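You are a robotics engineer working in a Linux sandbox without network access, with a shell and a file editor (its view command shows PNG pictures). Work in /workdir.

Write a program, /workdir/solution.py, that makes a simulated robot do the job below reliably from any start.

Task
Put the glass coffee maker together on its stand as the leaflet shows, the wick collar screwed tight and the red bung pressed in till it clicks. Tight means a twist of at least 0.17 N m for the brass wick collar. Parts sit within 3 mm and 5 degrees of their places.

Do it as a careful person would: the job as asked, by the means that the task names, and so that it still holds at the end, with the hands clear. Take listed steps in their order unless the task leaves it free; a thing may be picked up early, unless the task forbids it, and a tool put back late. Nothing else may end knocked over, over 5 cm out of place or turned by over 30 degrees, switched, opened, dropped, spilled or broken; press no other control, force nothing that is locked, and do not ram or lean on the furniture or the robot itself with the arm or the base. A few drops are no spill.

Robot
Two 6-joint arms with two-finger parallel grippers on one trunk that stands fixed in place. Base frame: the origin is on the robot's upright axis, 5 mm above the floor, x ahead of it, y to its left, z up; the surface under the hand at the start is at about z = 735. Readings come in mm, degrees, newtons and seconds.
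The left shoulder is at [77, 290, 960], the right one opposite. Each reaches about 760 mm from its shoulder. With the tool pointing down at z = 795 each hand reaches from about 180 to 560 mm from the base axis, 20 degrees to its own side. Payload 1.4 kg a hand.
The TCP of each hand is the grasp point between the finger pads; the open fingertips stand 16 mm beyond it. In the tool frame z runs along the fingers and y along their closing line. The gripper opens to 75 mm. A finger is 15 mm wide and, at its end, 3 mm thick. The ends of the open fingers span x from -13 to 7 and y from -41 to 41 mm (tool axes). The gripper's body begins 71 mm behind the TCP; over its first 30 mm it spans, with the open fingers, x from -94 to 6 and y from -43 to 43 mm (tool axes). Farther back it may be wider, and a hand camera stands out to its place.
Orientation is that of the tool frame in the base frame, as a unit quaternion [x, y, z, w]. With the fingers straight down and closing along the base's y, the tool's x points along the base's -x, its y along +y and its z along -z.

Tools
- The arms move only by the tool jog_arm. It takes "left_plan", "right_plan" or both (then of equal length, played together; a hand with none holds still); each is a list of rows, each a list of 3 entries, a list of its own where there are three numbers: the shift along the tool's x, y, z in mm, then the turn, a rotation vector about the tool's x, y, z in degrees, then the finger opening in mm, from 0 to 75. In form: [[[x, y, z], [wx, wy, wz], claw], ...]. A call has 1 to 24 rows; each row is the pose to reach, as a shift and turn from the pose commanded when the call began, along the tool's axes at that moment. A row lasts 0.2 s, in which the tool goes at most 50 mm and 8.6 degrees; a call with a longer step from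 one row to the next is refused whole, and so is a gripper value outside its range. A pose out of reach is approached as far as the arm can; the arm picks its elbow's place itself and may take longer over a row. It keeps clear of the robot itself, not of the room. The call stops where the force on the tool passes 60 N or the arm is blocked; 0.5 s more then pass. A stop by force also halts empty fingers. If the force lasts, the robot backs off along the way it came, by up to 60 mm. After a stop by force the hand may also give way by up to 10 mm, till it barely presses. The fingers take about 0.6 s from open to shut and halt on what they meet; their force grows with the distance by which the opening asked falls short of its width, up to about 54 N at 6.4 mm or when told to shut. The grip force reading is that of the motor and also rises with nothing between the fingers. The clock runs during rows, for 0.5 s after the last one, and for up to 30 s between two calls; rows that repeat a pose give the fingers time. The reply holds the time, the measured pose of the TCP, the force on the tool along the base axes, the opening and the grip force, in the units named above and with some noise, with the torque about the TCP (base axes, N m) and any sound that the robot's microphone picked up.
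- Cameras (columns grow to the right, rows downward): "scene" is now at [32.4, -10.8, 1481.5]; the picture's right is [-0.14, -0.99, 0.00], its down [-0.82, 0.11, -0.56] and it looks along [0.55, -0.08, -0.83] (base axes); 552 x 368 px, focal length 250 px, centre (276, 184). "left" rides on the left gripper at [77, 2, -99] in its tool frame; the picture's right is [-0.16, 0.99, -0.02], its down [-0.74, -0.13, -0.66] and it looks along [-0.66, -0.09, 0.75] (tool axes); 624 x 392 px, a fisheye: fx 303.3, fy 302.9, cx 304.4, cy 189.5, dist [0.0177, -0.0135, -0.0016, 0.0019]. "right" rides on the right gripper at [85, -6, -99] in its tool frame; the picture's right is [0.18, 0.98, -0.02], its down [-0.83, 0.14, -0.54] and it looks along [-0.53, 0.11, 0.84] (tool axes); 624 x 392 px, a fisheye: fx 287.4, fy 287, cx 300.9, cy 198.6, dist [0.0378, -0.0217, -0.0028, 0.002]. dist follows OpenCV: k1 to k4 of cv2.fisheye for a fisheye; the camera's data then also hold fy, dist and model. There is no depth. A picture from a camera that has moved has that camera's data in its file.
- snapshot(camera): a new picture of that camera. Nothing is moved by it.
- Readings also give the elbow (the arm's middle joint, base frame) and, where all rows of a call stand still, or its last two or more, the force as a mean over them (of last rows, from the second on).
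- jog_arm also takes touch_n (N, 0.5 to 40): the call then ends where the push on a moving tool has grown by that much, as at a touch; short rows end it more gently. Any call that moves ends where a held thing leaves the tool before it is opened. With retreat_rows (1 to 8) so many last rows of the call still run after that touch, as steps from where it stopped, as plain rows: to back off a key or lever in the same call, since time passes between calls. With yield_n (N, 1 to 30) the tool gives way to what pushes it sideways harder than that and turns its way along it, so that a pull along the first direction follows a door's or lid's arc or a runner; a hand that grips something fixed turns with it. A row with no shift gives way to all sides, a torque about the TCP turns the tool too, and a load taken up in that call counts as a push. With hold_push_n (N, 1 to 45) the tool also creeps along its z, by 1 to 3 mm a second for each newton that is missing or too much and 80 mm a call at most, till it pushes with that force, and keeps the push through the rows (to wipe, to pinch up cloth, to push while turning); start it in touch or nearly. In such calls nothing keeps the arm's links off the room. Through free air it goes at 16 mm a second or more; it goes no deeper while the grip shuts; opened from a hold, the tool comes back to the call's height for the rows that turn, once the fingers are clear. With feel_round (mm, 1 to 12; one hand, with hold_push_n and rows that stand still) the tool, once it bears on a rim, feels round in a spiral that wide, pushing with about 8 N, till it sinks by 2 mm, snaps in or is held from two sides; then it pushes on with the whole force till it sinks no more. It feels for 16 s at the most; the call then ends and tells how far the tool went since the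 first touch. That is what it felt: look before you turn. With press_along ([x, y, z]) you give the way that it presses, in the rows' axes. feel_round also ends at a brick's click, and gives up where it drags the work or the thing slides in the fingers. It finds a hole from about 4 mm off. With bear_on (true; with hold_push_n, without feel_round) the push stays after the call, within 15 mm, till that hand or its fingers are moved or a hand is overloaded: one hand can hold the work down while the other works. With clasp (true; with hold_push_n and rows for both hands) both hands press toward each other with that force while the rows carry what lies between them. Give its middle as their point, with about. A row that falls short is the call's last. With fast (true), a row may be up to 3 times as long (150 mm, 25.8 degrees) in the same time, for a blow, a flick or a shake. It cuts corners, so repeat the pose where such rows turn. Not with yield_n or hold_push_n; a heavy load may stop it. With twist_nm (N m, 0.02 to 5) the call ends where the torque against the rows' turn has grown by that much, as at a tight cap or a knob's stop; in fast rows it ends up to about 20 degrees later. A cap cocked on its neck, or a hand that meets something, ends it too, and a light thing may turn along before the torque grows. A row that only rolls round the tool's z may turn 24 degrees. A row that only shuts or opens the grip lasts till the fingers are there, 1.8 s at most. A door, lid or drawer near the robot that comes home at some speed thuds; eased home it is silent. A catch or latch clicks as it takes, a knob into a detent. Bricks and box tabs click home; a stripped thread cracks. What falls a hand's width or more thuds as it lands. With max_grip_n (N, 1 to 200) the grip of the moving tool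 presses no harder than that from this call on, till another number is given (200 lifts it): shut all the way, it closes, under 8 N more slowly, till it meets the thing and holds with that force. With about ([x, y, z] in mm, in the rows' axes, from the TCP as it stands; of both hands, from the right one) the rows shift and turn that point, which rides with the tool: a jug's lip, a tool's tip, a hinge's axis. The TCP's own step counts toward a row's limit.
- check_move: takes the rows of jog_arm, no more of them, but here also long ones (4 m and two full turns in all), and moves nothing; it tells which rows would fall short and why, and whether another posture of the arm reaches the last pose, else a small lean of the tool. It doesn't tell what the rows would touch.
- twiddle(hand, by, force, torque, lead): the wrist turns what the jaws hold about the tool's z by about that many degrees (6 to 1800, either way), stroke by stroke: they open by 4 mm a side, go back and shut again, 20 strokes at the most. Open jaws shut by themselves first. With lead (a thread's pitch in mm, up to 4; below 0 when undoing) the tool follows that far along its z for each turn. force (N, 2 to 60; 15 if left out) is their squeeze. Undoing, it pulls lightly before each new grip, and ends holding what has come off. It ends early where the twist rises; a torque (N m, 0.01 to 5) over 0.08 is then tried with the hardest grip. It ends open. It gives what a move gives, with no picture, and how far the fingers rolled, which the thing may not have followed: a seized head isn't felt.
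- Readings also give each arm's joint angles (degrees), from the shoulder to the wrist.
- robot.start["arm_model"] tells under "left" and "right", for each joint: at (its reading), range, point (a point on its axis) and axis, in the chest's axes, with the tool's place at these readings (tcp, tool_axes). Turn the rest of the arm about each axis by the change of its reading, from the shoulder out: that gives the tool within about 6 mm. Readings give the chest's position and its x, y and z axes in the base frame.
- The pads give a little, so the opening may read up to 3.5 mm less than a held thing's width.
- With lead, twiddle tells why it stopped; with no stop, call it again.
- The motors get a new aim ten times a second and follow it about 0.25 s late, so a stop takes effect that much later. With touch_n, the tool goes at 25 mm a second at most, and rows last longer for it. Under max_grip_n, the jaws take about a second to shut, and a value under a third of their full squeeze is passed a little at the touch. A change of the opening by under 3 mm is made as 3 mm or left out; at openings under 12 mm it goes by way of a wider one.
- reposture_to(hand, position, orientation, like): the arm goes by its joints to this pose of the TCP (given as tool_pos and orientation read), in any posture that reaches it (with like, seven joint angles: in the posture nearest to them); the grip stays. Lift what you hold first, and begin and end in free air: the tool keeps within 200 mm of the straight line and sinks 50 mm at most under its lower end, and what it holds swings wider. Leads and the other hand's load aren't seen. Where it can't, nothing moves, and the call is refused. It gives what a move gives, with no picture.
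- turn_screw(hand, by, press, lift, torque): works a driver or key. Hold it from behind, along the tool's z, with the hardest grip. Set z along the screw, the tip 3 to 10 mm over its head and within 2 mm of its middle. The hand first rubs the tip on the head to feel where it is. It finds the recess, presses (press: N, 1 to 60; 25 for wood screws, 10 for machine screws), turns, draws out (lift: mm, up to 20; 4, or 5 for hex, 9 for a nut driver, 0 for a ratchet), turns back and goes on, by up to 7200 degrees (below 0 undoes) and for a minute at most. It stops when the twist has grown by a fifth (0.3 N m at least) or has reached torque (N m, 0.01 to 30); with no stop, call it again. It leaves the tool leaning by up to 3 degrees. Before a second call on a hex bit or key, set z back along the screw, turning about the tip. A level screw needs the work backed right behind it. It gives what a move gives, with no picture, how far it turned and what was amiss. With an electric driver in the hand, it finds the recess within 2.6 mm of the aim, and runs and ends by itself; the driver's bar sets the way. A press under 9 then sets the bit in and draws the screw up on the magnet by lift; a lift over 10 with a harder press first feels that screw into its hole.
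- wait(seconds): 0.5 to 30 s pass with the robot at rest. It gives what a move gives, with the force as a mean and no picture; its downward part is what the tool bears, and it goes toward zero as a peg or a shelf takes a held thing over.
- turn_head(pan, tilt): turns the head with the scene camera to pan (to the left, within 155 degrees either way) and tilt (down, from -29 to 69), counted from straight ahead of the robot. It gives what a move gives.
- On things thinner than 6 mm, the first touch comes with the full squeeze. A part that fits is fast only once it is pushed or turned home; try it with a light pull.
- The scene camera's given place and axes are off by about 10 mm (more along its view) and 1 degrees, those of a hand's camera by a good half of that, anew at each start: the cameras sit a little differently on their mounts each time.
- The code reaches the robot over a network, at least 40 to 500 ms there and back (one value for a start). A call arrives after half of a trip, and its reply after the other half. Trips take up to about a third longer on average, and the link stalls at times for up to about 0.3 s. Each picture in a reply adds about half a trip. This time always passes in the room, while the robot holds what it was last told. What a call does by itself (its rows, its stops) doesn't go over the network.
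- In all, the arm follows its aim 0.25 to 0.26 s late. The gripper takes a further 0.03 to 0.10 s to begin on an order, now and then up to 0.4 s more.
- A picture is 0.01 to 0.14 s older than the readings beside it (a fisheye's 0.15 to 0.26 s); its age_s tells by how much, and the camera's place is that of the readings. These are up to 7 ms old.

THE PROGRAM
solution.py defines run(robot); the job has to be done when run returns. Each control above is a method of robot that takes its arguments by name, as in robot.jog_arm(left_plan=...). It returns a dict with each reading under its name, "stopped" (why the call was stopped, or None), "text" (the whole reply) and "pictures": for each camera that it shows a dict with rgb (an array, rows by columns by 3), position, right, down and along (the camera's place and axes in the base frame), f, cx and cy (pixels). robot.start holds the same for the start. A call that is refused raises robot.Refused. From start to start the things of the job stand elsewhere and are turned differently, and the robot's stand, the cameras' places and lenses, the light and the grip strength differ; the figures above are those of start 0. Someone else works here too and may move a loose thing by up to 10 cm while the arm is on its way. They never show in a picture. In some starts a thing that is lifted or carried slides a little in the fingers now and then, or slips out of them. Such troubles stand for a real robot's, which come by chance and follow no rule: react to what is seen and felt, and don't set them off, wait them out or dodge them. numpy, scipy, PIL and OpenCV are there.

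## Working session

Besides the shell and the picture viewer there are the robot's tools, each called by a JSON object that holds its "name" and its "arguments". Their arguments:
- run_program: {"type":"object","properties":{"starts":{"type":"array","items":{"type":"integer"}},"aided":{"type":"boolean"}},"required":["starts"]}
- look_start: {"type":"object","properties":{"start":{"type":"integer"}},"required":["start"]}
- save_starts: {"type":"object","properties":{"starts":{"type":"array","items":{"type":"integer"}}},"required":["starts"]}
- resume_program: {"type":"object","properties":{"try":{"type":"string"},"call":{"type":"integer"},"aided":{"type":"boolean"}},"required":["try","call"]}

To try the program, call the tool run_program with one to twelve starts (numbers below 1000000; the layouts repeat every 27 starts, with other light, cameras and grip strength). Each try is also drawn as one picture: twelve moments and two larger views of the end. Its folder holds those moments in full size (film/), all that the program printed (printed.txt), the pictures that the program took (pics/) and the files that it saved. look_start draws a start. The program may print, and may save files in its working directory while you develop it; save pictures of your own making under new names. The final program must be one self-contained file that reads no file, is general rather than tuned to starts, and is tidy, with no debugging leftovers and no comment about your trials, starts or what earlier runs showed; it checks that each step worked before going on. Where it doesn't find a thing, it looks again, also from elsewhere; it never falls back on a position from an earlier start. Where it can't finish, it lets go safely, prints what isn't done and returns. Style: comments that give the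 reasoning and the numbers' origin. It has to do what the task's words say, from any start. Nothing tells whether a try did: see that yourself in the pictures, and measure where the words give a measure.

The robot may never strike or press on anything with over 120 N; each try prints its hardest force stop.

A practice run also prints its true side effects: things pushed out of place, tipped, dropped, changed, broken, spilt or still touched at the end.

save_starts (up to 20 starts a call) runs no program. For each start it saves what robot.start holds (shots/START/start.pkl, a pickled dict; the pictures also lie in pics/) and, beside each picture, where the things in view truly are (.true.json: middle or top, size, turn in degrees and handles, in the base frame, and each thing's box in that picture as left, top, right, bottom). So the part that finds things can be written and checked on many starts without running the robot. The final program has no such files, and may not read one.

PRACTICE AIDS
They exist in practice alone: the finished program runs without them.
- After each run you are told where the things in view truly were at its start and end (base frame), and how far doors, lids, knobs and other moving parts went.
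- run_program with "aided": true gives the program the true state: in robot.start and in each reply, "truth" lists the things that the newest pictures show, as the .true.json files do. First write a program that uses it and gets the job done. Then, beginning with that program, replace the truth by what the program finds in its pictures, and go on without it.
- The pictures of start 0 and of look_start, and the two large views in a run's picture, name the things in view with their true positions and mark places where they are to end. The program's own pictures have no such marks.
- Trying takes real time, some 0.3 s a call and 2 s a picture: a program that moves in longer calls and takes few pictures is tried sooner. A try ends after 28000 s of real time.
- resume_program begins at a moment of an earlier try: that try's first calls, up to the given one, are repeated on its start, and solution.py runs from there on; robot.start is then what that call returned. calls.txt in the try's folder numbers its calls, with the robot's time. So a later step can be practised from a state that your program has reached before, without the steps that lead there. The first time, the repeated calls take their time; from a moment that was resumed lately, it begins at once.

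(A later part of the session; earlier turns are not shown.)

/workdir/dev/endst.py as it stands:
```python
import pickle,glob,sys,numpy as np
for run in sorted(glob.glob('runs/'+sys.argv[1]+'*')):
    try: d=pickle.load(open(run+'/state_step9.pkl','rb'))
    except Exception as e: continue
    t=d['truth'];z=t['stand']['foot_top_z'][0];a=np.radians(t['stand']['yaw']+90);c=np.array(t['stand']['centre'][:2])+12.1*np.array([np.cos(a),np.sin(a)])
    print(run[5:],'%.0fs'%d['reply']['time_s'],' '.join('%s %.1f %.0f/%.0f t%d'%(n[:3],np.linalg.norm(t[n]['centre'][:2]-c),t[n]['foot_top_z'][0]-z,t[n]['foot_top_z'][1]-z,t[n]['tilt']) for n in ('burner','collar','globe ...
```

View /workdir/runs/048_start42/film.png

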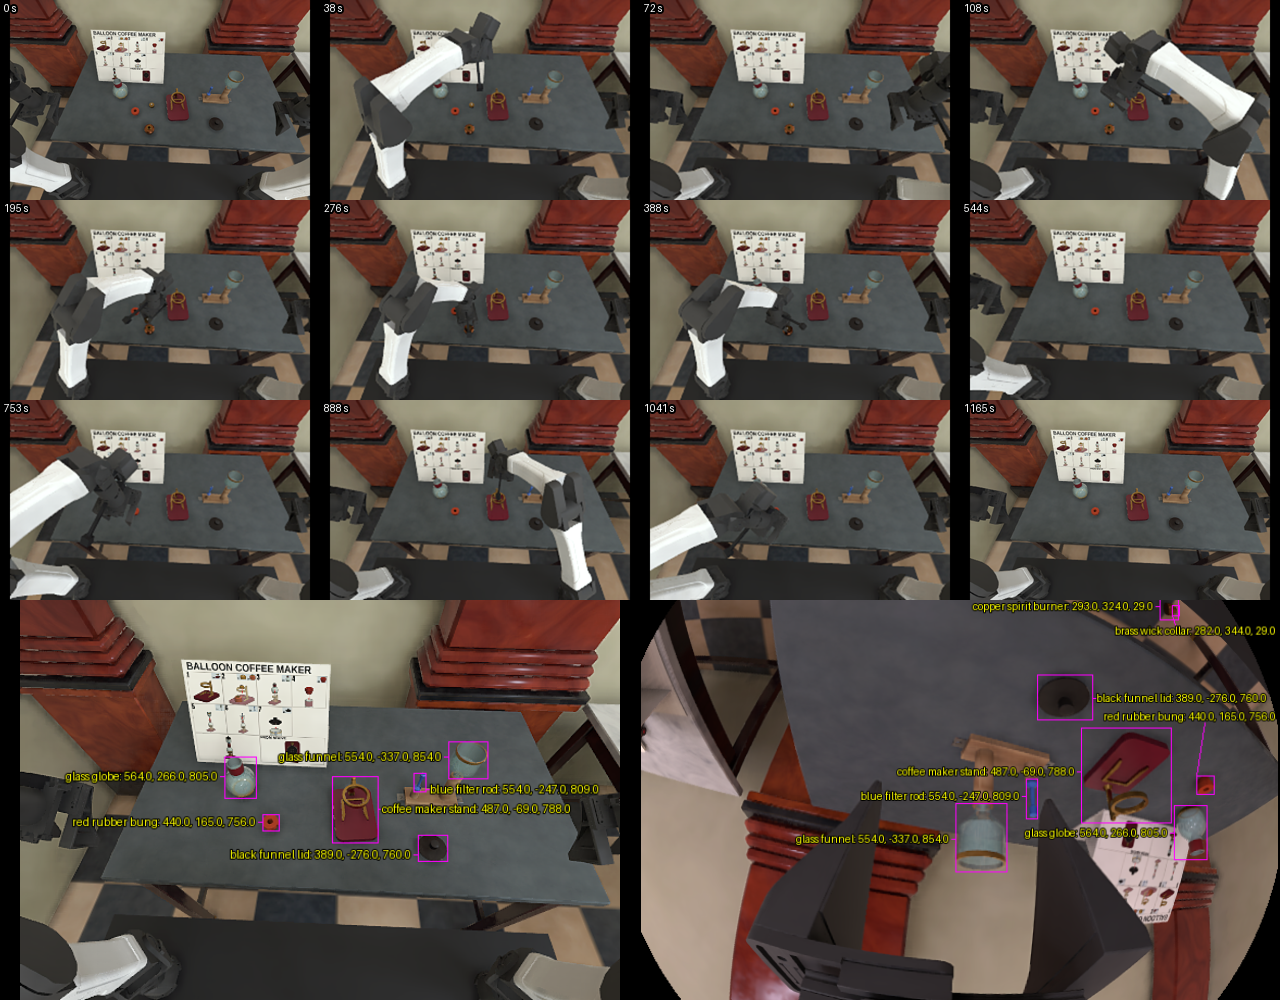

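```bash
cd /workdir && python3 dev/endst.py 048; grep -n "TROUBLE" -B28 -A12 runs/048_start42/dbg.txt | cut -c1-220 | head -90
```

```text
048_start43 1232s bur 2.1 14/52 t0 col 2.1 44/66 t0 glo 1.1 76/201 t0 bun 1.1 186/213 t0 fun 1.1 113/305 t0 rod 1.4 199/298 t1 lid 1.4 298/333 t0
048_start44 1127s bur 1.3 14/52 t0 col 1.3 44/66 t0 glo 1.4 76/201 t0 bun 1.4 186/213 t0 fun 1.4 113/305 t0 rod 1.4 199/298 t1 lid 0.3 298/333 t0
048_start45 1136s bur 1.1 14/52 t0 col 1.1 44/66 t0 glo 1.2 76/201 t0 bun 1.2 186/213 t0 fun 1.2 113/305 t0 rod 1.2 199/298 t2 lid 2.0 298/333 t0
048_start46 1075s bur 0.1 14/52 t0 col 0.1 44/66 t0 glo 0.1 76/201 t0 bun 0.1 186/213 t0 fun 0.9 113/305 t0 rod 0.9 199/298 t2 lid 1.3 298/333 t0
048_start49 1310s bur 1.4 14/52 t0 col 1.4 44/66 t0 glo 1.4 76/201 t0 bun 1.4 186/213 t0 fun 1.4 113/305 t0 rod 1.4 200/298 t1 lid 1.4 298/333 t0
85-143 312s >close_on left lamp 66.29817985026186
86-     fit lamp     [145] d [-2.8  2.1  4.1] rot [-0.  0.  0.] share 0.58 n 404
87-     fit lamp     [145] d [-2.8  2.1  4. ] rot [-0.  0.  0.] share 0.57 n 404
88-   closed True 28.5 | true [336.0, 83.0] foot 743.0 tilt 0 rel -70.0 | true [336.0, 83.0] foot 776.0 tilt 0
89-155 347s >close_on left lamp 66.72388381194654
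90-     fit lamp     [157] d [-1.6  1.3  3.3] rot [ 0. -0. -0.] share 0.59 n 397
91-     fit lamp     [157] d [-1.7  1.2  3.4] rot [ 0. -0.  0.] share 0.60 n 399
92-   closed True 28.3 | true [334.0, 85.0] foot 743.0 tilt 0 rel 80.0 | true [334.0, 85.0] foot 775.0 tilt 0
93-167 381s >close_on left lamp 66.63237525152684
94-     fit lamp     [169] d [-1.3  0.8  2.1] rot [0. 0. 0.] share 0.72 n 400
95-     fit lamp     [169] d [-1.3  0.8  2.1] rot [0. 0. 0.] share 0.72 n 400
96-   closed True 28.5 | true [332.0, 85.0] foot 743.0 tilt 0 rel -133.0 | true [332.0, 85.0] foot 774.0 tilt 0
97-179 415s >close_on left lamp 66.30231361242497
98-     fit lamp     [181] d [-1.9  1.5  1.7] rot [-0.  0.  0.] share 0.70 n 400
99-     fit lamp     [181] d [-1.9  1.5  1.7] rot [-0.  0.  0.] share 0.70 n 401
100-   closed True 28.5 | true [329.0, 87.0] foot 743.0 tilt 0 rel 17.0 | true [329.0, 87.0] foot 773.0 tilt 0
101-190 445s >close_on left lamp -39.40410359159328
102-     fit lamp     [192] d [-4.1 -1.1  0.8] rot [-0. -0.  0.] share 0.70 n 402
103-     fit lamp     [192] d [-4.1 -1.1  0.8] rot [-0. -0.  0.] share 0.70 n 402
104-   closed True 28.9 | true [325.0, 86.0] foot 743.0 tilt 0 rel -103.0 | true [325.0, 86.0] foot 773.0 tilt 0
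105-194 452s >lift_lamp
106-     fit burner   [197] d [-0.2  0.2  0.5] rot [-0.  0.  0.] share 1.00 n 94
107-     fit burner   [197] d [0. 0. 0.] rot [0. 0. 0.] share 0.00 n 38
108-197 456s >measure_grip left
109-     fit lamp     [199] d [ 0.1 -0.1  0. ] rot [-0.1  0.1 -0. ] share 0.66 n 331
110-     fit lamp     [199] d [ 0.2 -0.1  0.1] rot [-0.1 -0.1 -0. ] share 0.68 n 332
111-   grip None [319.7  82.5 769.6] lean 0.3 | true [324.0, 86.0] foot 773.0 tilt 0
112-   ! 200 {'stopped': 'stopped in row 6 (left hand): the held thing left the tool; the commanded pose is now the measured one', 'heard': 'thud, thud'}
113:TROUBLE 200 Dropped('the lamp slipped out of the left hand') feel_loads < jog < travel < screw_collar
114-      truth stand  [487.0, -69.0, 788.0] yaw -84.0 tilt 0 [743.0, 833.0]
115-      truth burner  [237.0, 331.0, 68.0] yaw 2.0 tilt 82 [29.0, 107.0]
116-      truth globe  [564.0, 266.0, 805.0] yaw -110.0 tilt 0 [743.0, 868.0]
117-      truth funnel  [554.0, -337.0, 854.0] yaw -90.0 tilt 0 [758.0, 950.0]
118-      truth rod  [554.0, -247.0, 809.0] yaw -90.0 tilt 0 [760.0, 858.0]
119-      truth lid  [389.0, -276.0, 760.0] yaw -88.0 tilt 0 [743.0, 778.0]
120-      truth collar  [234.0, 353.0, 71.0] yaw -166.0 tilt 82 [49.0, 93.0]
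121-      truth bung  [440.0, 165.0, 756.0] yaw -121.0 tilt 0 [743.0, 770.0]
122-      truth leaflet  [758.0, 224.0, 875.0] yaw -91.0 tilt 0 [743.0, 1008.0]
123-== mark trouble1 call 200
124-   time 462.6
125-200 463s >recover the lamp slipped out of the left hand
```

```bash
cd /workdir && grep -n "TROUBLE" -B14 -A10 runs/048_start49/dbg.txt | cut -c1-200 | head -90; cat dev/calls.py
```

```text
269-     fit globe    [347] d [-2.8  0.3 -7.6] rot [ -0.1 -13.1   0.2] share 0.29 n 283
270-     fit globe    [347] d [ 4.6  0.3 -2.7] rot [-0.  13.7  0.1] share 0.28 n 265
271-     fit globe    [347] d [14.3  0.2  6.5] rot [ 0.1  2.5 -0.1] share 0.83 n 338
272-     fit globe    [347] d [ 4.5  0.3 -2.1] rot [ -0.  -13.2  -0. ] share 0.27 n 254
273-     fit globe    [347] d [8.  0.3 1.1] rot [ 0.2 15.8 -0.1] share 0.81 n 297
274-     fit globe    [347] d [8.  0.3 1.5] rot [ 0.1  2.5 -0.1] share 0.83 n 328
275-     fit globe    [347] d [8.  0.3 1.3] rot [  0.1 -11.9  -0.2] share 0.82 n 297
276-     fit globe    [347] d [ 1.6  0.3 -3.2] rot [ 0.2 16.5 -0.1] share 0.83 n 341
277-     fit globe    [347] d [ 1.6  0.3 -3.3] rot [ 0.1  2.4 -0.1] share 0.82 n 312
278-     fit globe    [347] d [ 1.7  0.4 -3.8] rot [  0.1 -12.1  -0.2] share 0.77 n 294
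279-   grip None [520.3 290.2 747.1] lean 2.0 | true [521.0, 291.0] foot 751.0 tilt 1
280-347 611s >insert left Seat(host='stand', height=75.5, entry=8.5, mouth=12.0, push=2, lean=0)
281-347 611s >bring left [506.8 -32.5 811.2]
282-   ! 348 {'stopped': 'stopped in row 4 (left hand): the held thing left the tool; the commanded pose is now the measured one'}
283:TROUBLE 348 Dropped('the globe slipped out of the left hand') feel_loads < jog < travel < bring < insert < assemble < <lambda>
284-      truth stand  [492.0, -29.0, 785.0] yaw -108.0 tilt 0 [740.0, 830.0]
285-      truth burner  [503.0, -34.0, 773.0] yaw -137.0 tilt 0 [754.0, 792.0]
286-      truth globe  [522.0, 281.0, 803.0] yaw -110.0 tilt 0 [740.0, 865.0]
287-      truth funnel  [548.0, -316.0, 851.0] yaw -91.0 tilt 0 [755.0, 947.0]
288-      truth rod  [550.0, -226.0, 806.0] yaw -91.0 tilt 0 [757.0, 855.0]
289-      truth lid  [412.0, -204.0, 758.0] yaw -93.0 tilt 0 [740.0, 775.0]
290-      truth collar  [503.0, -34.0, 795.0] yaw 171.0 tilt 0 [784.0, 806.0]
291-      truth bung  [326.0, 163.0, 754.0] yaw -102.0 tilt 0 [740.0, 767.0]
292-      truth leaflet  [743.0, 290.0, 873.0] yaw -101.0 tilt 0 [740.0, 1005.0]
293-== mark trouble1 call 348
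--
326-     fit globe    [409] d [-0.7  0.1 -0.1] rot [-0.  0.  0.] share 0.74 n 286
327-   closed True 41.4 | true [522.0, 281.0] foot 740.0 tilt 0
328-     lift F 0.0 [-0.9  0.1 -3.3] z 845 ang 0.6
329-     lift F 0.7 [-2.  -0.2 -3. ] z 846 ang 0.5
330-     lift F 1.2 [-0.2 -0.6 -1.5] z 848 ang 0.3
331-     lift F 1.6 [1.8 0.1 1.3] z 870 ang 0.4
332-     lift F 1.3 [ 0.7 -1.4 -0.6] z 878 ang 0.3
333-416 779s >measure_grip left
334-     fit globe    [418] d [0.2 0.2 0.4] rot [-0.   0.5  0. ] share 0.64 n 255
335-     fit globe    [418] d [0.2 0.2 0.4] rot [ 0.   0.6 -0. ] share 0.66 n 262
336-   grip None [523.7 278.4 769.4] lean 0.6 | true [522.0, 278.0] foot 774.0 tilt 0
337-418 780s >insert left Seat(host='stand', height=75.5, entry=8.5, mouth=12.0, push=2, lean=0)
338-418 780s >bring left [506.8 -32.5 811.2]
339-   ! 419 {'stopped': 'stopped in row 6 (left hand): the held thing left the tool; the commanded pose is now the measured one'}
340:TROUBLE 419 Dropped('the globe slipped out of the left hand') feel_loads < jog < travel < bring < insert < assemble < <lambda>
341-      truth stand  [492.0, -29.0, 785.0] yaw -108.0 tilt 0 [740.0, 830.0]
342-      truth burner  [503.0, -34.0, 773.0] yaw -137.0 tilt 0 [754.0, 792.0]
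343-      truth globe  [530.0, 228.0, 803.0] yaw -113.0 tilt 0 [740.0, 865.0]
344-      truth funnel  [548.0, -316.0, 851.0] yaw -91.0 tilt 0 [755.0, 947.0]
345-      truth rod  [550.0, -226.0, 806.0] yaw -91.0 tilt 0 [757.0, 855.0]
346-      truth lid  [412.0, -204.0, 758.0] yaw -93.0 tilt 0 [740.0, 775.0]
347-      truth collar  [503.0, -34.0, 795.0] yaw 171.0 tilt 0 [784.0, 806.0]
348-      truth bung  [326.0, 163.0, 754.0] yaw -102.0 tilt 0 [740.0, 767.0]
349-      truth leaflet  [743.0, 290.0, 873.0] yaw -101.0 tilt 0 [740.0, 1005.0]
350-== mark trouble2 call 419
exec(open('dev/kv.py').read().split("if __name")[0])
run,h=sys.argv[1:3];a,b=map(int,sys.argv[3:5]);M,V,F,L=keep2(run,range(a,b));m=M[h];grip=next(v.loads[h][1] for v in list(V.values())[::-1] if h in v.loads);name=next(v.loads[h][0] for v in V.values() if h in v.loads)
for n in range(a,b):
    nm,k,r=L[n-1]
    if h+'_joint angles' not in r: continue
    q=m.read_joints(r);T=m.true_chain(q)[0]@grip
    t=[t for t in r.get('truth') or [] if t['name'].endswith(name)]
    if t or h+'_plan' in k: print(n,nm,len(k.get(h+'_plan',[])),q.round(1),'foot',T[:3,3].round(1),'ax',(T[:2,2]*57.3).round(1),'F',r[h+'_force'],r['stopped'],(t[0]['centre'],t[0]['foot_top_z'],t[0]['tilt']) if t else '')
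```

```bash
cd /workdir && for r in runs/03[0-9]_* runs/04*_*; do n=$(grep -c "slipped out" $r/printed.txt 2>/dev/null); if [ "$n" != "0" ] && [ -n "$n" ]; then echo "$r: $(grep 'slipped out' $r/printed.txt | tr '\n' ';') LAST: $(tail -1 $r/printed.txt | cut -c1-80)"; fi; done; ls -d runs/03[0-9]_* runs/04*_* | wc -l; cat src/80_sight.py
```

```text
runs/033_start11: Screwing the wick collar tight: the lamp slipped out of the left hand;Screwing the wick collar tight: the lamp slipped out of the left hand; LAST: Screwing the wick collar tight: cannot find the lamp again
runs/033_start3: Screwing the wick collar tight: the lamp slipped out of the left hand; LAST: Screwing the wick collar tight: the lamp slipped out of the left hand
runs/033_start8: Screwing the wick collar tight: the lamp slipped out of the left hand; LAST: Screwing the wick collar tight: the lamp slipped out of the left hand
runs/035_start34: Sliding the burner under the ring: the lamp slipped out of the right hand; LAST: Sliding the burner under the ring: the lamp slipped out of the right hand
runs/036_start11: Screwing the wick collar tight: the lamp slipped out of the left hand; LAST: Screwing the wick collar tight: the lamp slipped out of the left hand
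runs/037_start30: Putting the lid on: the lid slipped out of the left hand; LAST: Putting the lid on: the lid slipped out of the left hand
runs/041_start54: Sliding the burner under the ring: the lamp slipped out of the right hand; LAST: The coffee maker is put together.
runs/045_start41: Screwing the wick collar tight: the lamp slipped out of the left hand; LAST: Putting the funnel through the bung: out of the right arm's reach
runs/046_start47: Screwing the wick collar tight: the collar slipped out of the left hand; LAST: Screwing the wick collar tight: no hand can stand the collar up again
runs/046_start49: Sliding the burner under the ring: the lamp slipped out of the left hand; LAST: The bung has clicked.
runs/048_start42: Screwing the wick collar tight: the lamp slipped out of the left hand; LAST: Screwing the wick collar tight: cannot find the lamp again
runs/048_start49: Setting the globe into the ring: the globe slipped out of the left hand;Setting the globe into the ring: the globe slipped out of the left hand; LAST: The bung has clicked.
104


# ------------------------------------------------------------------ looking

# The left hand's poses (x, y, z, yaw, pitch; mirrored for the right) from which the table is first
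# seen. They stay above everything, and vary every joint so that its offset shows.
SURVEY = [(300, 470, 1030, -35, 20), (250, 330, 1030, -5, 5), (400, 380, 1030, -35, 20), (380, 300, 1090, -30, 60),
          (330, 230, 1120, -10, 30), (500, 200, 1040, -25, 35), (520, 50, 1070, 10, 55), (400, 100, 1030, 15, 20),
          (330, 0, 1040, -65, 20), (270, 130, 1030, -20, 10), (260, 220, 1030, 25, 12)]
REST = (250, 450, 1020, -10, 25)                 # out of the other arm's way, off the table
LOADED_REST = (400, 400, 1040, 0)                # the same for a hand whose pitch is set by its load
TABLE_HEIGHTS = np.arange(708, 765, 3)           # 735, give or take the robot's stand and the calibration
CLEAR_SIGHT = unit([-0.33, 0.0, 0.94])    # the middle of what a hand's camera sees past its fingertips (tool axes)
BENT_ELBOW = 48.0                         # a straighter arm's camera may be 15 mm from where it is reckoned
HAND_ROOM = 110.0                         # the gripper's body and its camera reach this far from the fingertips
GOOD_SHARE, ENOUGH_EDGES = 0.33, 25       # a part in place shows half of its edges or more, a bare table a tenth
SURE_SHARE = 0.45                         # the best of many wrong guesses comes to about 0.3


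def is_good(fit):
    return fit.share >= GOOD_SHARE and fit.count >= ENOUGH_EDGES


def merit(fit):
    return fit.share * min(fit.count, 100)


def preferred(fits):
    """The first of some fits, unless a later one, which strays farther from what was expected, is clearly better."""
    return max(fits, key=lambda fit: (fit.share + 0.05 * (fit is fits[0])) * (fit.count >= ENOUGH_EDGES))


def hand_pose(hand, x, y, z, yaw, pitch):
    return pose([x, y * SIDE[hand], z], hand_axes(yaw * SIDE[hand], pitch))


def middle(name, T):
    return apply(T, [0, 0, SHAPES[name].height / 2])


def nearest_views(views, point, count):
    seeing = [view for view in views if view.sees(point[None])[0]]
    return sorted(seeing, key=lambda view: np.linalg.norm(view.T[:3, 3] - point))[:count]


class Sight:
    """Finding the parts, and measuring them with the hands' cameras."""

    def __init__(self, rig):
        self.rig, self.world = rig, rig.world
        self.random = np.random.default_rng(0)    # so that a look that is repeated is from a little elsewhere
        self.toured = False

    def sighting(self, view, name, frame=BASE):
        held = [(SHAPES[part], view.hands[hand] @ grip) for hand, (part, grip) in view.loads.items() if part != name]
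        through = ["funnel"] if name == "rod" else []    # the rod shows well through the glass
        return view, frame, self.world.obstacles([name] + through) + held

    def fit(self, name, start, spread, views):
        return fit_shape(SHAPES[name], start, spread, [self.sighting(view, name) for view in views], middle(name, BASE))

    def rest(self, hand):
        """Bring a hand out of the way; what it holds stays upright."""
        rig = self.rig
        place = (*LOADED_REST, np.clip(grip_pitch(rig.loads[hand][1]), 0, 90)) if hand in rig.loads else REST
        target = hand_pose(hand, *place)
        if apart(rig.tool(hand), target)[0] > 30:
            rig.travel(hand, rig.solve(hand, target))

    def step_back(self):
        for hand in HANDS:
            self.rest(hand)

    def visit(self, hand, joints):
        """The view from a posture, in a list that is empty if the arm cannot get there."""
        if joints is None or self.rig.clearance(hand, joints) < 10:
            return []
        try:
            self.rig.travel(hand, joints)
        except Dropped:
            raise
        except Trouble:
            return []
        return [self.rig.look(hand)]

    # ---- the first look

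    def tour(self):
        """Views from all the survey's poses, one arm after the other."""
        views, places = [], SURVEY + self.toured * self.random.normal(size=np.shape(SURVEY)) * [15, 15, 4, 6, 5]
        self.toured = True
        self.step_back()
        for hand in (hand for hand in HANDS if hand not in self.rig.loads):
            for place in places:
                views += self.visit(hand, self.rig.solve(hand, hand_pose(hand, *place), slack=0))
            self.rest(hand)
        return views

    def survey(self):
        rig = self.rig
        for hand in HANDS:
            start = rig.tool(hand)[:3, 3]
            rig.move(hand, pose([*start[:2], max(start[2], 1020)], hand_axes(0, 20)), pace=25)
        views = self.tour()
        try:
            self.find_parts(views, self.calibrate(views))
        except Trouble:
            self.world.places = {}    # none of it can be trusted
            raise

    def calibrate(self, views):
        """Returns the points of the room that were seen."""
        models = self.rig.models
        mounts = {hand: fit_mount(models[hand], [view for view in views if view.name == hand]) for hand in HANDS}
        for hand in HANDS:
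            models[hand].error[CAMERA] = mounts[hand][0]
        for view in views:
            view.place()
            view.mask_gripper()
        points, sightings = adjust_bundle(models, views, mounts)
        if min(sightings.values()) < 150 or min(mount[2] for mount in mounts.values()) < 0.6:
            raise Trouble("the cameras could not be calibrated")
        return points

    def find_parts(self, views, points):
        world, maps = self.world, EdgeMaps(views, *TABLE_AREA)
        # A part also answers to another's circles, but less well than that one does itself.
        found, names = {}, [name for name in MARKS if name != "lamp"]
        peaks = [(*peak, name) for name in names for peak in maps.peaks(name, TABLE_HEIGHTS, 4)]
        for score, place, name in sorted(peaks, key=lambda peak: -peak[0]):
            vacant = all(np.linalg.norm(place - other) > 40 for other in found.values())
            if score > 0.25 and name not in found and vacant:
                found[name] = place
        if not {"stand", "funnel"} <= set(found):
            raise Trouble("cannot find the stand and the rack")
        found["funnel"][2] += RACK_FOOT["funnel"]
        world.places = {name: pose(place) for name, place in found.items()}

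        def best_of(name, starts, spread):
            fits = [self.fit(name, T, spread, nearest_views(views, middle(name, T), 5)) for T in starts]
            world.places[name] = max(fits, key=merit).T

        def refine(rise):
            for name, T in list(world.places.items()):
                spread = [2, 2, rise, 0, 0, 2 * (name == "stand")]
                fit = self.fit(name, T, spread, nearest_views(views, middle(name, T), 10))
                world.places[name] = fit.T
                if not is_good(fit):
                    del world.places[name]
                    if name in ("stand", *RACK_POSTS):
                        raise Trouble(f"cannot find the {name}")

        best_of("stand", [spun(world.places["stand"], yaw) for yaw in range(0, 360, 15)], [1, 1, 1.5, 0, 0, 6])
        round_funnel = [pose(found["funnel"] + RACK_SPAN * heading(yaw)) for yaw in range(0, 360, 10)]
        best_of("rod", round_funnel, [6, 6, 2, 0, 0, 0])
        refine(3)
        points = apply(self.level(), points)
        for view in views:
            view.place()
        refine(0.3)
        self.map_room(views, points)
        for name in sorted(set(names) - set(world.places)):    # it may lie on another face
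            fit = self.find_fallen(name, views)
            if not is_good(fit):
                raise Trouble(f"cannot find the {name}")
            world.places[name] = fit.T
        world.loose = set(names) - set(RACK_POSTS)

    def map_room(self, views, points):
        """Note the rack, the table's free top and what else stands there."""
        world = self.world
        feet = {post: np.r_[world.places[name][:2, 3], world.table] for name, post in RACK_POSTS.items()}
        world.places.update({post: pose(foot) for post, foot in feet.items()})
        world.fixtures = [(RACK_BOARD, pose(sum(feet.values()) / 2))]
        # What lies between the parts is sure to be the table, and tells its colour.
        among = Delaunay([T[:2, 3] for T in world.places.values()]).find_simplex(PLOTS[..., :2]) >= 0
        covered = cover(views, world.table, among, world.obstacles()) > 0.4
        world.top = ~ndimage.binary_dilation(ndimage.binary_opening(covered, np.ones((3, 3))), iterations=2)
        # What else stands on the table shows as features in company; a lone one is a false match.
        points = points[(points[:, 2] > world.table + 60) & (np.abs(points[:, :2]).max(1) < 950)]
        points = points[[min(world.clearance(point), *(self.rig.arm_gap(hand, point, 40) for hand in HANDS)) > 25
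                         for point in points[:, None]]]
        points = points[cKDTree(points).query(points, 4)[0][:, 3] < 50]
        world.clutter = cKDTree(points) if len(points) else None

    def level(self):
        """The features leave a common tilt of both arms open; the parts' feet, on a level table, settle it."""
        world = self.world
        feet = np.array([T[:3, 3] - RACK_FOOT.get(name, 0) * UP for name, T in world.places.items()])
        centre = feet.mean(0)
        slope = np.linalg.lstsq(feet[:, :2] - centre[:2], feet[:, 2] - centre[2], rcond=None)[0]
        R = turn(np.degrees([-slope[1], slope[0], 0]))
        change = pose(centre - R @ centre, R)
        for model in self.rig.models.values():
            footing = change @ model.footing()
            shift = apply(footing, model.points[0]) - model.points[0]
            model.error[FOOTING] = np.r_[shift, turn_of(footing[:3, :3])[:2]]
        world.table = centre[2]
        for name, T in world.places.items():
            world.places[name] = pose([*T[:2, 3], world.table + RACK_FOOT.get(name, 0)], T[:3, :3])
        return change

    # ---- keeping track

    def viewpoints(self, hand, points, count, pitches, distances, through):
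        """Postures in which the hand's camera sees the points, and from sides that together tell their depth."""
        rig, model, centre = self.rig, self.rig.models[hand], points[0]
        other, radial, found = OTHER[hand], bearing(centre - model.base), []
        for yaw, pitch in list(product(range(-75, 76, 15), pitches)) + self.random.uniform(-1, 1, 2) * [7, 4]:
            R = hand_axes(radial + yaw, pitch)
            for distance in distances:
                eye = centre - distance * R @ CLEAR_SIGHT
                joints = rig.solve(hand, pose(eye - R @ model.camera()[:3, 3], R), slack=5)
                if (joints is None or joints[2] < BENT_ELBOW
                        or rig.clearance(hand, joints, OPEN, wary=True) < MARGIN + 8):
                    continue
                lines = np.linspace(points, np.broadcast_to(eye, np.shape(points)), 30)[3:].reshape(-1, 3)
                if (rig.arm_gap(other, lines[len(lines) // 4:], 0.0) > 8
                        and self.world.clearance(lines, 0.0, ("table", *through)) > 8):
                    across = np.eye(3) - np.outer(R @ CLEAR_SIGHT, R @ CLEAR_SIGHT)
                    found.append((joints, (across + 0.02 * np.eye(3)) / distance ** 2))
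                    break

        def blur(chosen):
            return np.trace(np.linalg.inv(sum(found[n][1] for n in chosen)))

        chosen = list(min(combinations(range(len(found)), min(count, len(found), 2)), key=blur)) if found else []
        while len(chosen) < min(count, len(found)):
            chosen.append(min(set(range(len(found))) - set(chosen), key=lambda n: blur(chosen + [n])))
        return [found[n][0] for n in chosen]

    def watch(self, hand, points, count=2, pitches=(25, 40, 55, 68), distances=(190, 225, 265, 320), through=()):
        """Views of some points by a hand, aimed at the first of them if the hand is empty."""
        if hand in self.rig.loads:
            return [self.rig.look(hand)]
        if self.rig.opening[hand] != OPEN:
            self.rig.grip(hand, OPEN)
        views = []
        for stretch in (1.0, 1.0, 1.5):    # a posture that the robot refuses is not chosen again
            postures = self.viewpoints(hand, points, count, pitches, stretch * np.array(distances), through)
            postures.sort(key=lambda joints: np.abs(joints - self.rig.motors[hand])[:3].sum())
            views += [view for joints in postures for view in self.visit(hand, joints)]
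            if len(views) >= 2:
                break
        return views

    def refit(self, name, views):
        """Fit a part near where it is believed to be."""
        T = self.world.places[name]
        tilt = 3.0 if lean(T) > 5 else 0.0 if name in self.world.loose or name == "stand" else 1.0
        spread = [max(1.5, tilt), tilt, tilt, 1.0 * (name == "stand")]
        return preferred([self.fit(name, T, [aside, aside, *spread], views) for aside in (2.5, 6)])

    def confirm(self, name, views):
        """Whether the views show the part about where it is believed to be; if so its place is refined."""
        fit = self.refit(name, views)
        if is_good(fit):
            self.world.places[name] = fit.T
        return is_good(fit)

    def watcher(self, point):
        """The empty hand that is nearest to a point."""
        return min(HANDS, key=lambda hand: (hand in self.rig.loads, np.linalg.norm(point - self.rig.models[hand].base)))

    def check(self, name, hand=None):
        """Make sure of a part's place in new views. False if it had moved."""
        was = self.world.places[name]
        hand = hand or self.watcher(was[:3, 3])
        views = self.watch(hand, [middle(name, was)], through=(name, "funnel", "globe", "tube"))
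        if not self.confirm(name, views):
            askew = self.fit(name, was, [6, 6, 4, 8, 8, 0], views)
            if was[2, 3] > self.world.table + 8 and is_good(askew) and askew.share > SURE_SHARE:
                self.world.places[name] = askew.T
            else:
                self.search(name)
        return apart(was, self.world.places[name])[0] < 10

    def review(self, hand, point, but=None):
        """Before a hand goes down to a point, check what may have been moved into its way. False if anything had."""
        rig, world, posture = self.rig, self.world, self.rig.motors[hand]
        near = [name for name in sorted(world.loose - {but}) if point[2] - 60 < world.table + SHAPES[name].height
                and np.linalg.norm((world.places[name][:3, 3] - point)[:2]) < STRAY + SHAPES[name].radius + HAND_ROOM]
        views = [rig.look(hand), rig.look(OTHER[hand])] if near else []
        for name in near:
            # What is out of both cameras' sight is worth a look of its own only if it is tall enough to be upset.
            fit = self.refit(name, views)
            doubtful = not is_good(fit) and (fit.count >= ENOUGH_EDGES or SHAPES[name].height > 60)
            if doubtful and not self.check(name, OTHER[hand]):
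                return False
        self.rest(OTHER[hand])
        if np.abs(rig.motors[hand] - posture).max() > 2:
            rig.travel(hand, posture)
        return True

    def refresh(self):
        """Step back and check everything that someone may have moved."""
        self.step_back()
        views = [self.rig.look(hand) for hand in HANDS]
        for name in sorted(self.world.loose | {"stand"} & set(self.world.places)):
            if not is_good(self.refit(name, views)):
                self.check(name)
                self.step_back()

    def search(self, name):
        """Look for a part that is no longer where it was: round that place first, then everywhere."""
        world, shape, was = self.world, SHAPES[name], self.world.places[name]
        last = np.r_[was[:2, 3], world.table]
        # Until it is found, all the room where it may be is kept clear of.
        world.fixtures.append((cylinder(STRAY + shape.radius, shape.height), pose(last)))
        try:
            for hand in HANDS:
                self.rise(hand, world.table + shape.height + 60)
            self.rest(OTHER[self.watcher(last)])
            views = self.watch(self.watcher(last), [last + 140 * UP], 4, (5, 15, 25), (200, 260), tuple(world.places))
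        finally:
            world.fixtures.pop()
        world.loose |= {name} - {"stand"}
        for area in ((last[:2] - 170, last[:2] + 170), TABLE_AREA):
            views += self.tour() if area is TABLE_AREA else []
            fit = self.pick_out(name, views, area)
            if fit.share < 0.6 and RESTS[name]:    # a part on its head has many of its edges where an upright one would
                fit = max(fit, self.find_fallen(name, views), key=merit)
            if is_good(fit) and fit.share > SURE_SHARE:
                break
        world.places[name] = was
        if not is_good(fit):
            raise Trouble(f"cannot find the {name} again")
        carried = {part for part in world.places
                   if name == "stand" and part not in world.loose and not world.in_rack(part)}
        for part in carried | {name}:
            world.places[part] = fit.T @ inverse(was) @ world.places[part]

    def pick_out(self, name, views, area):
        """The best fit of a part that stands somewhere in an area of the table."""
        world, fits = self.world, [Fit(BASE, 0.0, 0)]
        yaws = bearing(world.places[name][:3, 0]) + (np.arange(-45, 46, 15) if name == "stand" else np.zeros(1))
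        for score, place in EdgeMaps(views, *area).peaks(name, [world.table], 5) if views and name in MARKS else ():
            others = [other for other in world.loose - {name} if apart(world.places[other], pose(place))[0] < 25]
            if score > 0.2 and not others:
                near = nearest_views(views, middle(name, pose(place)), 6)
                spread = [2, 2, 1.5, 0, 0, 6 * (name == "stand")]
                fits += [self.fit(name, spun(pose(place), yaw), spread, near) for yaw in yaws]
        return max(fits, key=merit)

    def find_fallen(self, name, views):
        """The best fit of a part, in any way that it can lie, where something unknown covers the table."""
        world, fits = self.world, [Fit(BASE, 0.0, 0)]
        gaps = ndimage.label(~world.top)[0]
        area = world.top | (np.bincount(gaps.ravel())[gaps] < (100 / PLOT) ** 2)    # so small a gap may be the part
        covered = area & (cover(views, world.table, world.top, world.obstacles([name])) > 0.6)
        patches, count = ndimage.label(ndimage.binary_opening(covered, np.ones((2, 2))))
        for patch in sorted((PLOTS[patches == n + 1] for n in range(count)), key=len)[:-4:-1]:
            spot = patch.mean(0) + world.table * UP
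            if len(patch) > 12 and max(fits, key=merit).share < SURE_SHARE:
                world.places[name] = resting(name, spot, RESTS[name][0])
                near = self.watch(self.watcher(spot), [spot + 15 * UP], 3, (10, 25, 40, 55), through=(name,))
                near += nearest_views(views, spot, 4 - len(near))
                for tilt in RESTS[name]:
                    # The spread, in the part's own axes, is wide only along the table.
                    level, lies = 2 + 7 * np.abs(heading(tilt)), 0 < tilt < 180
                    spread = [level[0], 9, level[1], 7 * lies, 2 * lies, 0]
                    fits += [self.fit(name, resting(name, spot, tilt, yaw), spread, near)
                             for yaw in range(0, 360, 20 if lies else 360)]
                world.places[name] = max(fits, key=merit).T
                fits.append(self.refit(name, near))
        return max(fits, key=merit)

    def rise(self, hand, height):
        """Lift a hand that is lower than this, drawing it in as far as its reach asks."""
        rig, T = self.rig, self.rig.tool(hand)
        back = unit((rig.models[hand].base - T[:3, 3]) * [1, 1, 0])
        targets = [shifted(T, (height - T[2, 3]) * UP + behind * back) for behind in (0, 30, 60, 100)]
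        target = next((target for target in targets if rig.solve(hand, target, rig.motors[hand]) is not None), None)
        if T[2, 3] < height and target is not None:
            rig.move(hand, target, pace=15)

    def measure_grip(self, hand):
        """Measure the held part in the hand's own picture: it can slide along the pads and swivel between them."""
        (name, grip), view, pads = self.rig.loads[hand], self.rig.look(hand), np.array([0.0, 0.0, 5.0])

        def fit(start, spread=(4, 0.4, 4, 0.5, 7, 0)):
            sighting = self.sighting(view, name, view.hands[hand])
            return fit_shape(SHAPES[name], start, spread, [sighting], apply(inverse(start), pads))

        best = preferred([fit(grip, (1, 0.4, 1, 0.4, 1, 0)), fit(grip)])
        if best.share < SURE_SHARE + 0.05:    # it may have slid as far as its top
            slid = [shifted(grip, -slide * view.hands[hand][2, :3])
                    for slide in np.arange(0, SHAPES[name].height - apply(inverse(grip), pads)[2] + 8, 8)]
            starts = [moved(T, [0, 0, 0, 0, swivel, 0], apply(inverse(T), pads))
                      for T in slid for swivel in (-14, 0, 14)]
            best = preferred([best, *(other for other in map(fit, starts) if other.share > SURE_SHARE)])
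        if is_good(best):
            self.rig.loads[hand] = name, best.T

    def relate(self, name, start, spread, seat, views, pivot):
        """Fit a part in views that also show the mouth of its seat, which they are first lined up on.

        What is wrong with a camera's pose moves both parts alike in its picture, and drops out.
        """
        mouth, place, anchored = Upper(SHAPES[seat.host], seat.mouth), self.world.places[seat.host], []
        for view in views:
            sighting, ray = [self.sighting(view, seat.host)], unit(apply(place, mouth.height / 2 * UP) - view.T[:3, 3])
            # The wide search counts only across the view, since one picture says little of depth.
            shift = (fit_shape(mouth, place, [6, 6, 6, 0, 0, 0], sighting).T - place)[:3, 3]
            starts = place, shifted(place, shift - shift @ ray * ray)
            anchor = preferred([fit_shape(mouth, T, [3, 3, 3, 0, 0, 0], sighting) for T in starts])
            if is_good(anchor):
                anchored.append((anchor.share * anchor.count, self.sighting(view, name, anchor.T @ inverse(place))))
        sightings = [sighting for _, sighting in sorted(anchored, key=lambda entry: entry[0])]
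        fit = fit_shape(SHAPES[name], start, spread, sightings, pivot)
        if fit.share < SURE_SHARE:    # the view that shows least of the mouth may be lined up wrongly
            fit = preferred([fit, fit_shape(SHAPES[name], start, spread, sightings[1:], pivot)])
        return fit
```

```bash
cd /workdir && for r in runs/0[234]*; do if [ -f $r/dbg.txt ] && grep -q "TROUBLE.*Dropped" $r/dbg.txt; then echo "== $r"; grep -n "TROUBLE.*Dropped" -B4 -A9 $r/dbg.txt | grep -E "TROUBLE|grip |truth (burner|collar)|! " | cut -c1-200; fi; done 2>/dev/null | head -120; cat runs/041_start54/printed.txt
```

```text
== runs/033_start11
144-   ! 278 {'stopped': 'stopped in row 5 (left hand): the held thing left the tool; the commanded pose is now the measured one'}
145:TROUBLE 278 Dropped('the lamp slipped out of the left hand') feel_loads < jog < follow < move < rise < lift_lamp < screw_collar
147-      truth burner  [381.0, 178.0, 755.0] yaw -120.0 tilt 0 [736.0, 774.0]
152-      truth collar  [381.0, 178.0, 777.0] yaw 161.0 tilt 0 [766.0, 788.0]
179-   grip True [364.6 179.7 767.5] lean 0.4 | true [379.0, 178.0] foot 768.0 tilt 1
182-   ! 303 {'stopped': 'stopped in row 5 (left hand): the held thing left the tool; the commanded pose is now the measured one'}
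183:TROUBLE 303 Dropped('the lamp slipped out of the left hand') feel_loads < jog < travel < bring < put < workplace < lift_lamp < screw_collar
185-      truth burner  [493.0, 285.0, 764.0] yaw -39.0 tilt 92 [727.0, 802.0]
190-      truth collar  [479.0, 268.0, 764.0] yaw 136.0 tilt 92 [742.0, 785.0]
== runs/033_start3
73-   ! 189 {'stopped': 'stopped in row 5 (left hand): the held thing left the tool; the commanded pose is now the measured one'}
74:TROUBLE 189 Dropped('the lamp slipped out of the left hand') feel_loads < jog < follow < move < rise < lift_lamp < screw_collar
76-      truth burner  [318.0, 97.0, 759.0] yaw 164.0 tilt 0 [740.0, 778.0]
81-      truth collar  [318.0, 97.0, 781.0] yaw -164.0 tilt 0 [770.0, 792.0]
== runs/033_start8
101-   ! 223 {'stopped': 'stopped in row 5 (left hand): the held thing left the tool; the commanded pose is now the measured one'}
102:TROUBLE 223 Dropped('the lamp slipped out of the left hand') feel_loads < jog < follow < move < rise < lift_lamp < screw_collar
104-      truth burner  [433.0, 297.0, 754.0] yaw -169.0 tilt 0 [735.0, 773.0]
108-      truth collar  [433.0, 297.0, 777.0] yaw -175.0 tilt 0 [766.0, 788.0]
== runs/035_start34
157-   ! 290 {'stopped': 'stopped in row 5 (right hand): the held thing left the tool; the commanded pose is now the measured one'}
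158:TROUBLE 290 Dropped('the lamp slipped out of the right hand') feel_loads < jog < follow < lift < pick < fetch < place_lamp < slide_lamp
160-      truth burner  [321.0, -52.0, 766.0] yaw 166.0 tilt 0 [747.0, 785.0]
165-      truth collar  [321.0, -52.0, 789.0] yaw 129.0 tilt 0 [778.0, 800.0]
== runs/036_start11
147-   grip True [378.9 260.3 768.1] lean 0.3 | true [395.0, 258.0] foot 771.0 tilt 1
148-   ! 487 {'stopped': 'stopped in row 5 (left hand): the held thing left the tool; the commanded pose is now the measured one'}
149:TROUBLE 487 Dropped('the lamp slipped out of the left hand') feel_loads < jog < travel < screw_collar
151-      truth burner  [445.0, 269.0, 767.0] yaw 131.0 tilt 21 [739.0, 795.0]
156-      truth collar  [438.0, 264.0, 788.0] yaw 53.0 tilt 21 [771.0, 805.0]
== runs/037_start30
378-   ! 570 {'stopped': 'stopped in row 4 (left hand): the held thing left the tool; the commanded pose is now the measured one'}
379:TROUBLE 570 Dropped('the lid slipped out of the left hand') feel_loads < jog < follow < lift < pick < fetch < assemble < <lambda>
381-      truth burner  [501.0, 13.0, 773.0] yaw -166.0 tilt 0 [754.0, 792.0]
386-      truth collar  [501.0, 13.0, 795.0] yaw -148.0 tilt 0 [784.0, 806.0]
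== runs/045_start41
108-   grip None [333.2  57.9 780.7] lean 0.2 | true [337.0, 57.0] foot 781.0 tilt 0
109-   ! 196 {'stopped': 'stopped in row 4 (left hand): the held thing left the tool; the commanded pose is now the measured one'}
110:TROUBLE 196 Dropped('the lamp slipped out of the left hand') feel_loads < jog < travel < screw_collar
112-      truth burner  [383.0, -7.0, 768.0] yaw -132.0 tilt 0 [749.0, 787.0]
117-      truth collar  [383.0, -7.0, 790.0] yaw -155.0 tilt 0 [779.0, 801.0]
== runs/046_start47
43-   ! 92 {'stopped': 'stopped in row 10 (left hand): the held thing left the tool; the commanded pose is now the measured one', 'heard': 'thud'}
44:TROUBLE 92 Dropped('the collar slipped out of the left hand') feel_loads < jog < travel < bring < put < fetch < start_collar < screw_collar
46-      truth burner  [372.0, 187.0, 757.0] yaw -116.0 tilt 0 [738.0, 776.0]
51-      truth collar  [483.0, 6.0, 749.0] yaw 7.0 tilt 145 [728.0, 770.0]
== runs/046_start49
214-   grip None [342.   16.7 770.3] lean 0.4 | true [338.0, 20.0] foot 773.0 tilt 0
216-   ! 300 {'stopped': 'stopped in row 5 (left hand): the held thing left the tool; the commanded pose is now the measured one'}
217:TROUBLE 300 Dropped('the lamp slipped out of the left hand') feel_loads < jog < travel < bring < place_lamp < slide_lamp
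219-      truth burner  [341.0, 18.0, 759.0] yaw -149.0 tilt 0 [740.0, 778.0]
224-      truth collar  [341.0, 18.0, 781.0] yaw 158.0 tilt 0 [770.0, 792.0]
== runs/048_start42
111-   grip None [319.7  82.5 769.6] lean 0.3 | true [324.0, 86.0] foot 773.0 tilt 0
112-   ! 200 {'stopped': 'stopped in row 6 (left hand): the held thing left the tool; the commanded pose is now the measured one', 'heard': 'thud, thud'}
113:TROUBLE 200 Dropped('the lamp slipped out of the left hand') feel_loads < jog < travel < screw_collar
115-      truth burner  [237.0, 331.0, 68.0] yaw 2.0 tilt 82 [29.0, 107.0]
120-      truth collar  [234.0, 353.0, 71.0] yaw -166.0 tilt 82 [49.0, 93.0]
== runs/048_start49
279-   grip None [520.3 290.2 747.1] lean 2.0 | true [521.0, 291.0] foot 751.0 tilt 1
282-   ! 348 {'stopped': 'stopped in row 4 (left hand): the held thing left the tool; the commanded pose is now the measured one'}
283:TROUBLE 348 Dropped('the globe slipped out of the left hand') feel_loads < jog < travel < bring < insert < assemble < <lambda>
285-      truth burner  [503.0, -34.0, 773.0] yaw -137.0 tilt 0 [754.0, 792.0]
290-      truth collar  [503.0, -34.0, 795.0] yaw 171.0 tilt 0 [784.0, 806.0]
336-   grip None [523.7 278.4 769.4] lean 0.6 | true [522.0, 278.0] foot 774.0 tilt 0
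339-   ! 419 {'stopped': 'stopped in row 6 (left hand): the held thing left the tool; the commanded pose is now the measured one'}
340:TROUBLE 419 Dropped('the globe slipped out of the left hand') feel_loads < jog < travel < bring < insert < assemble < <lambda>
342-      truth burner  [503.0, -34.0, 773.0] yaw -137.0 tilt 0 [754.0, 792.0]
347-      truth collar  [503.0, -34.0, 795.0] yaw 171.0 tilt 0 [784.0, 806.0]
Sliding the burner under the ring: the lamp slipped out of the right hand
The coffee maker is put together.
```

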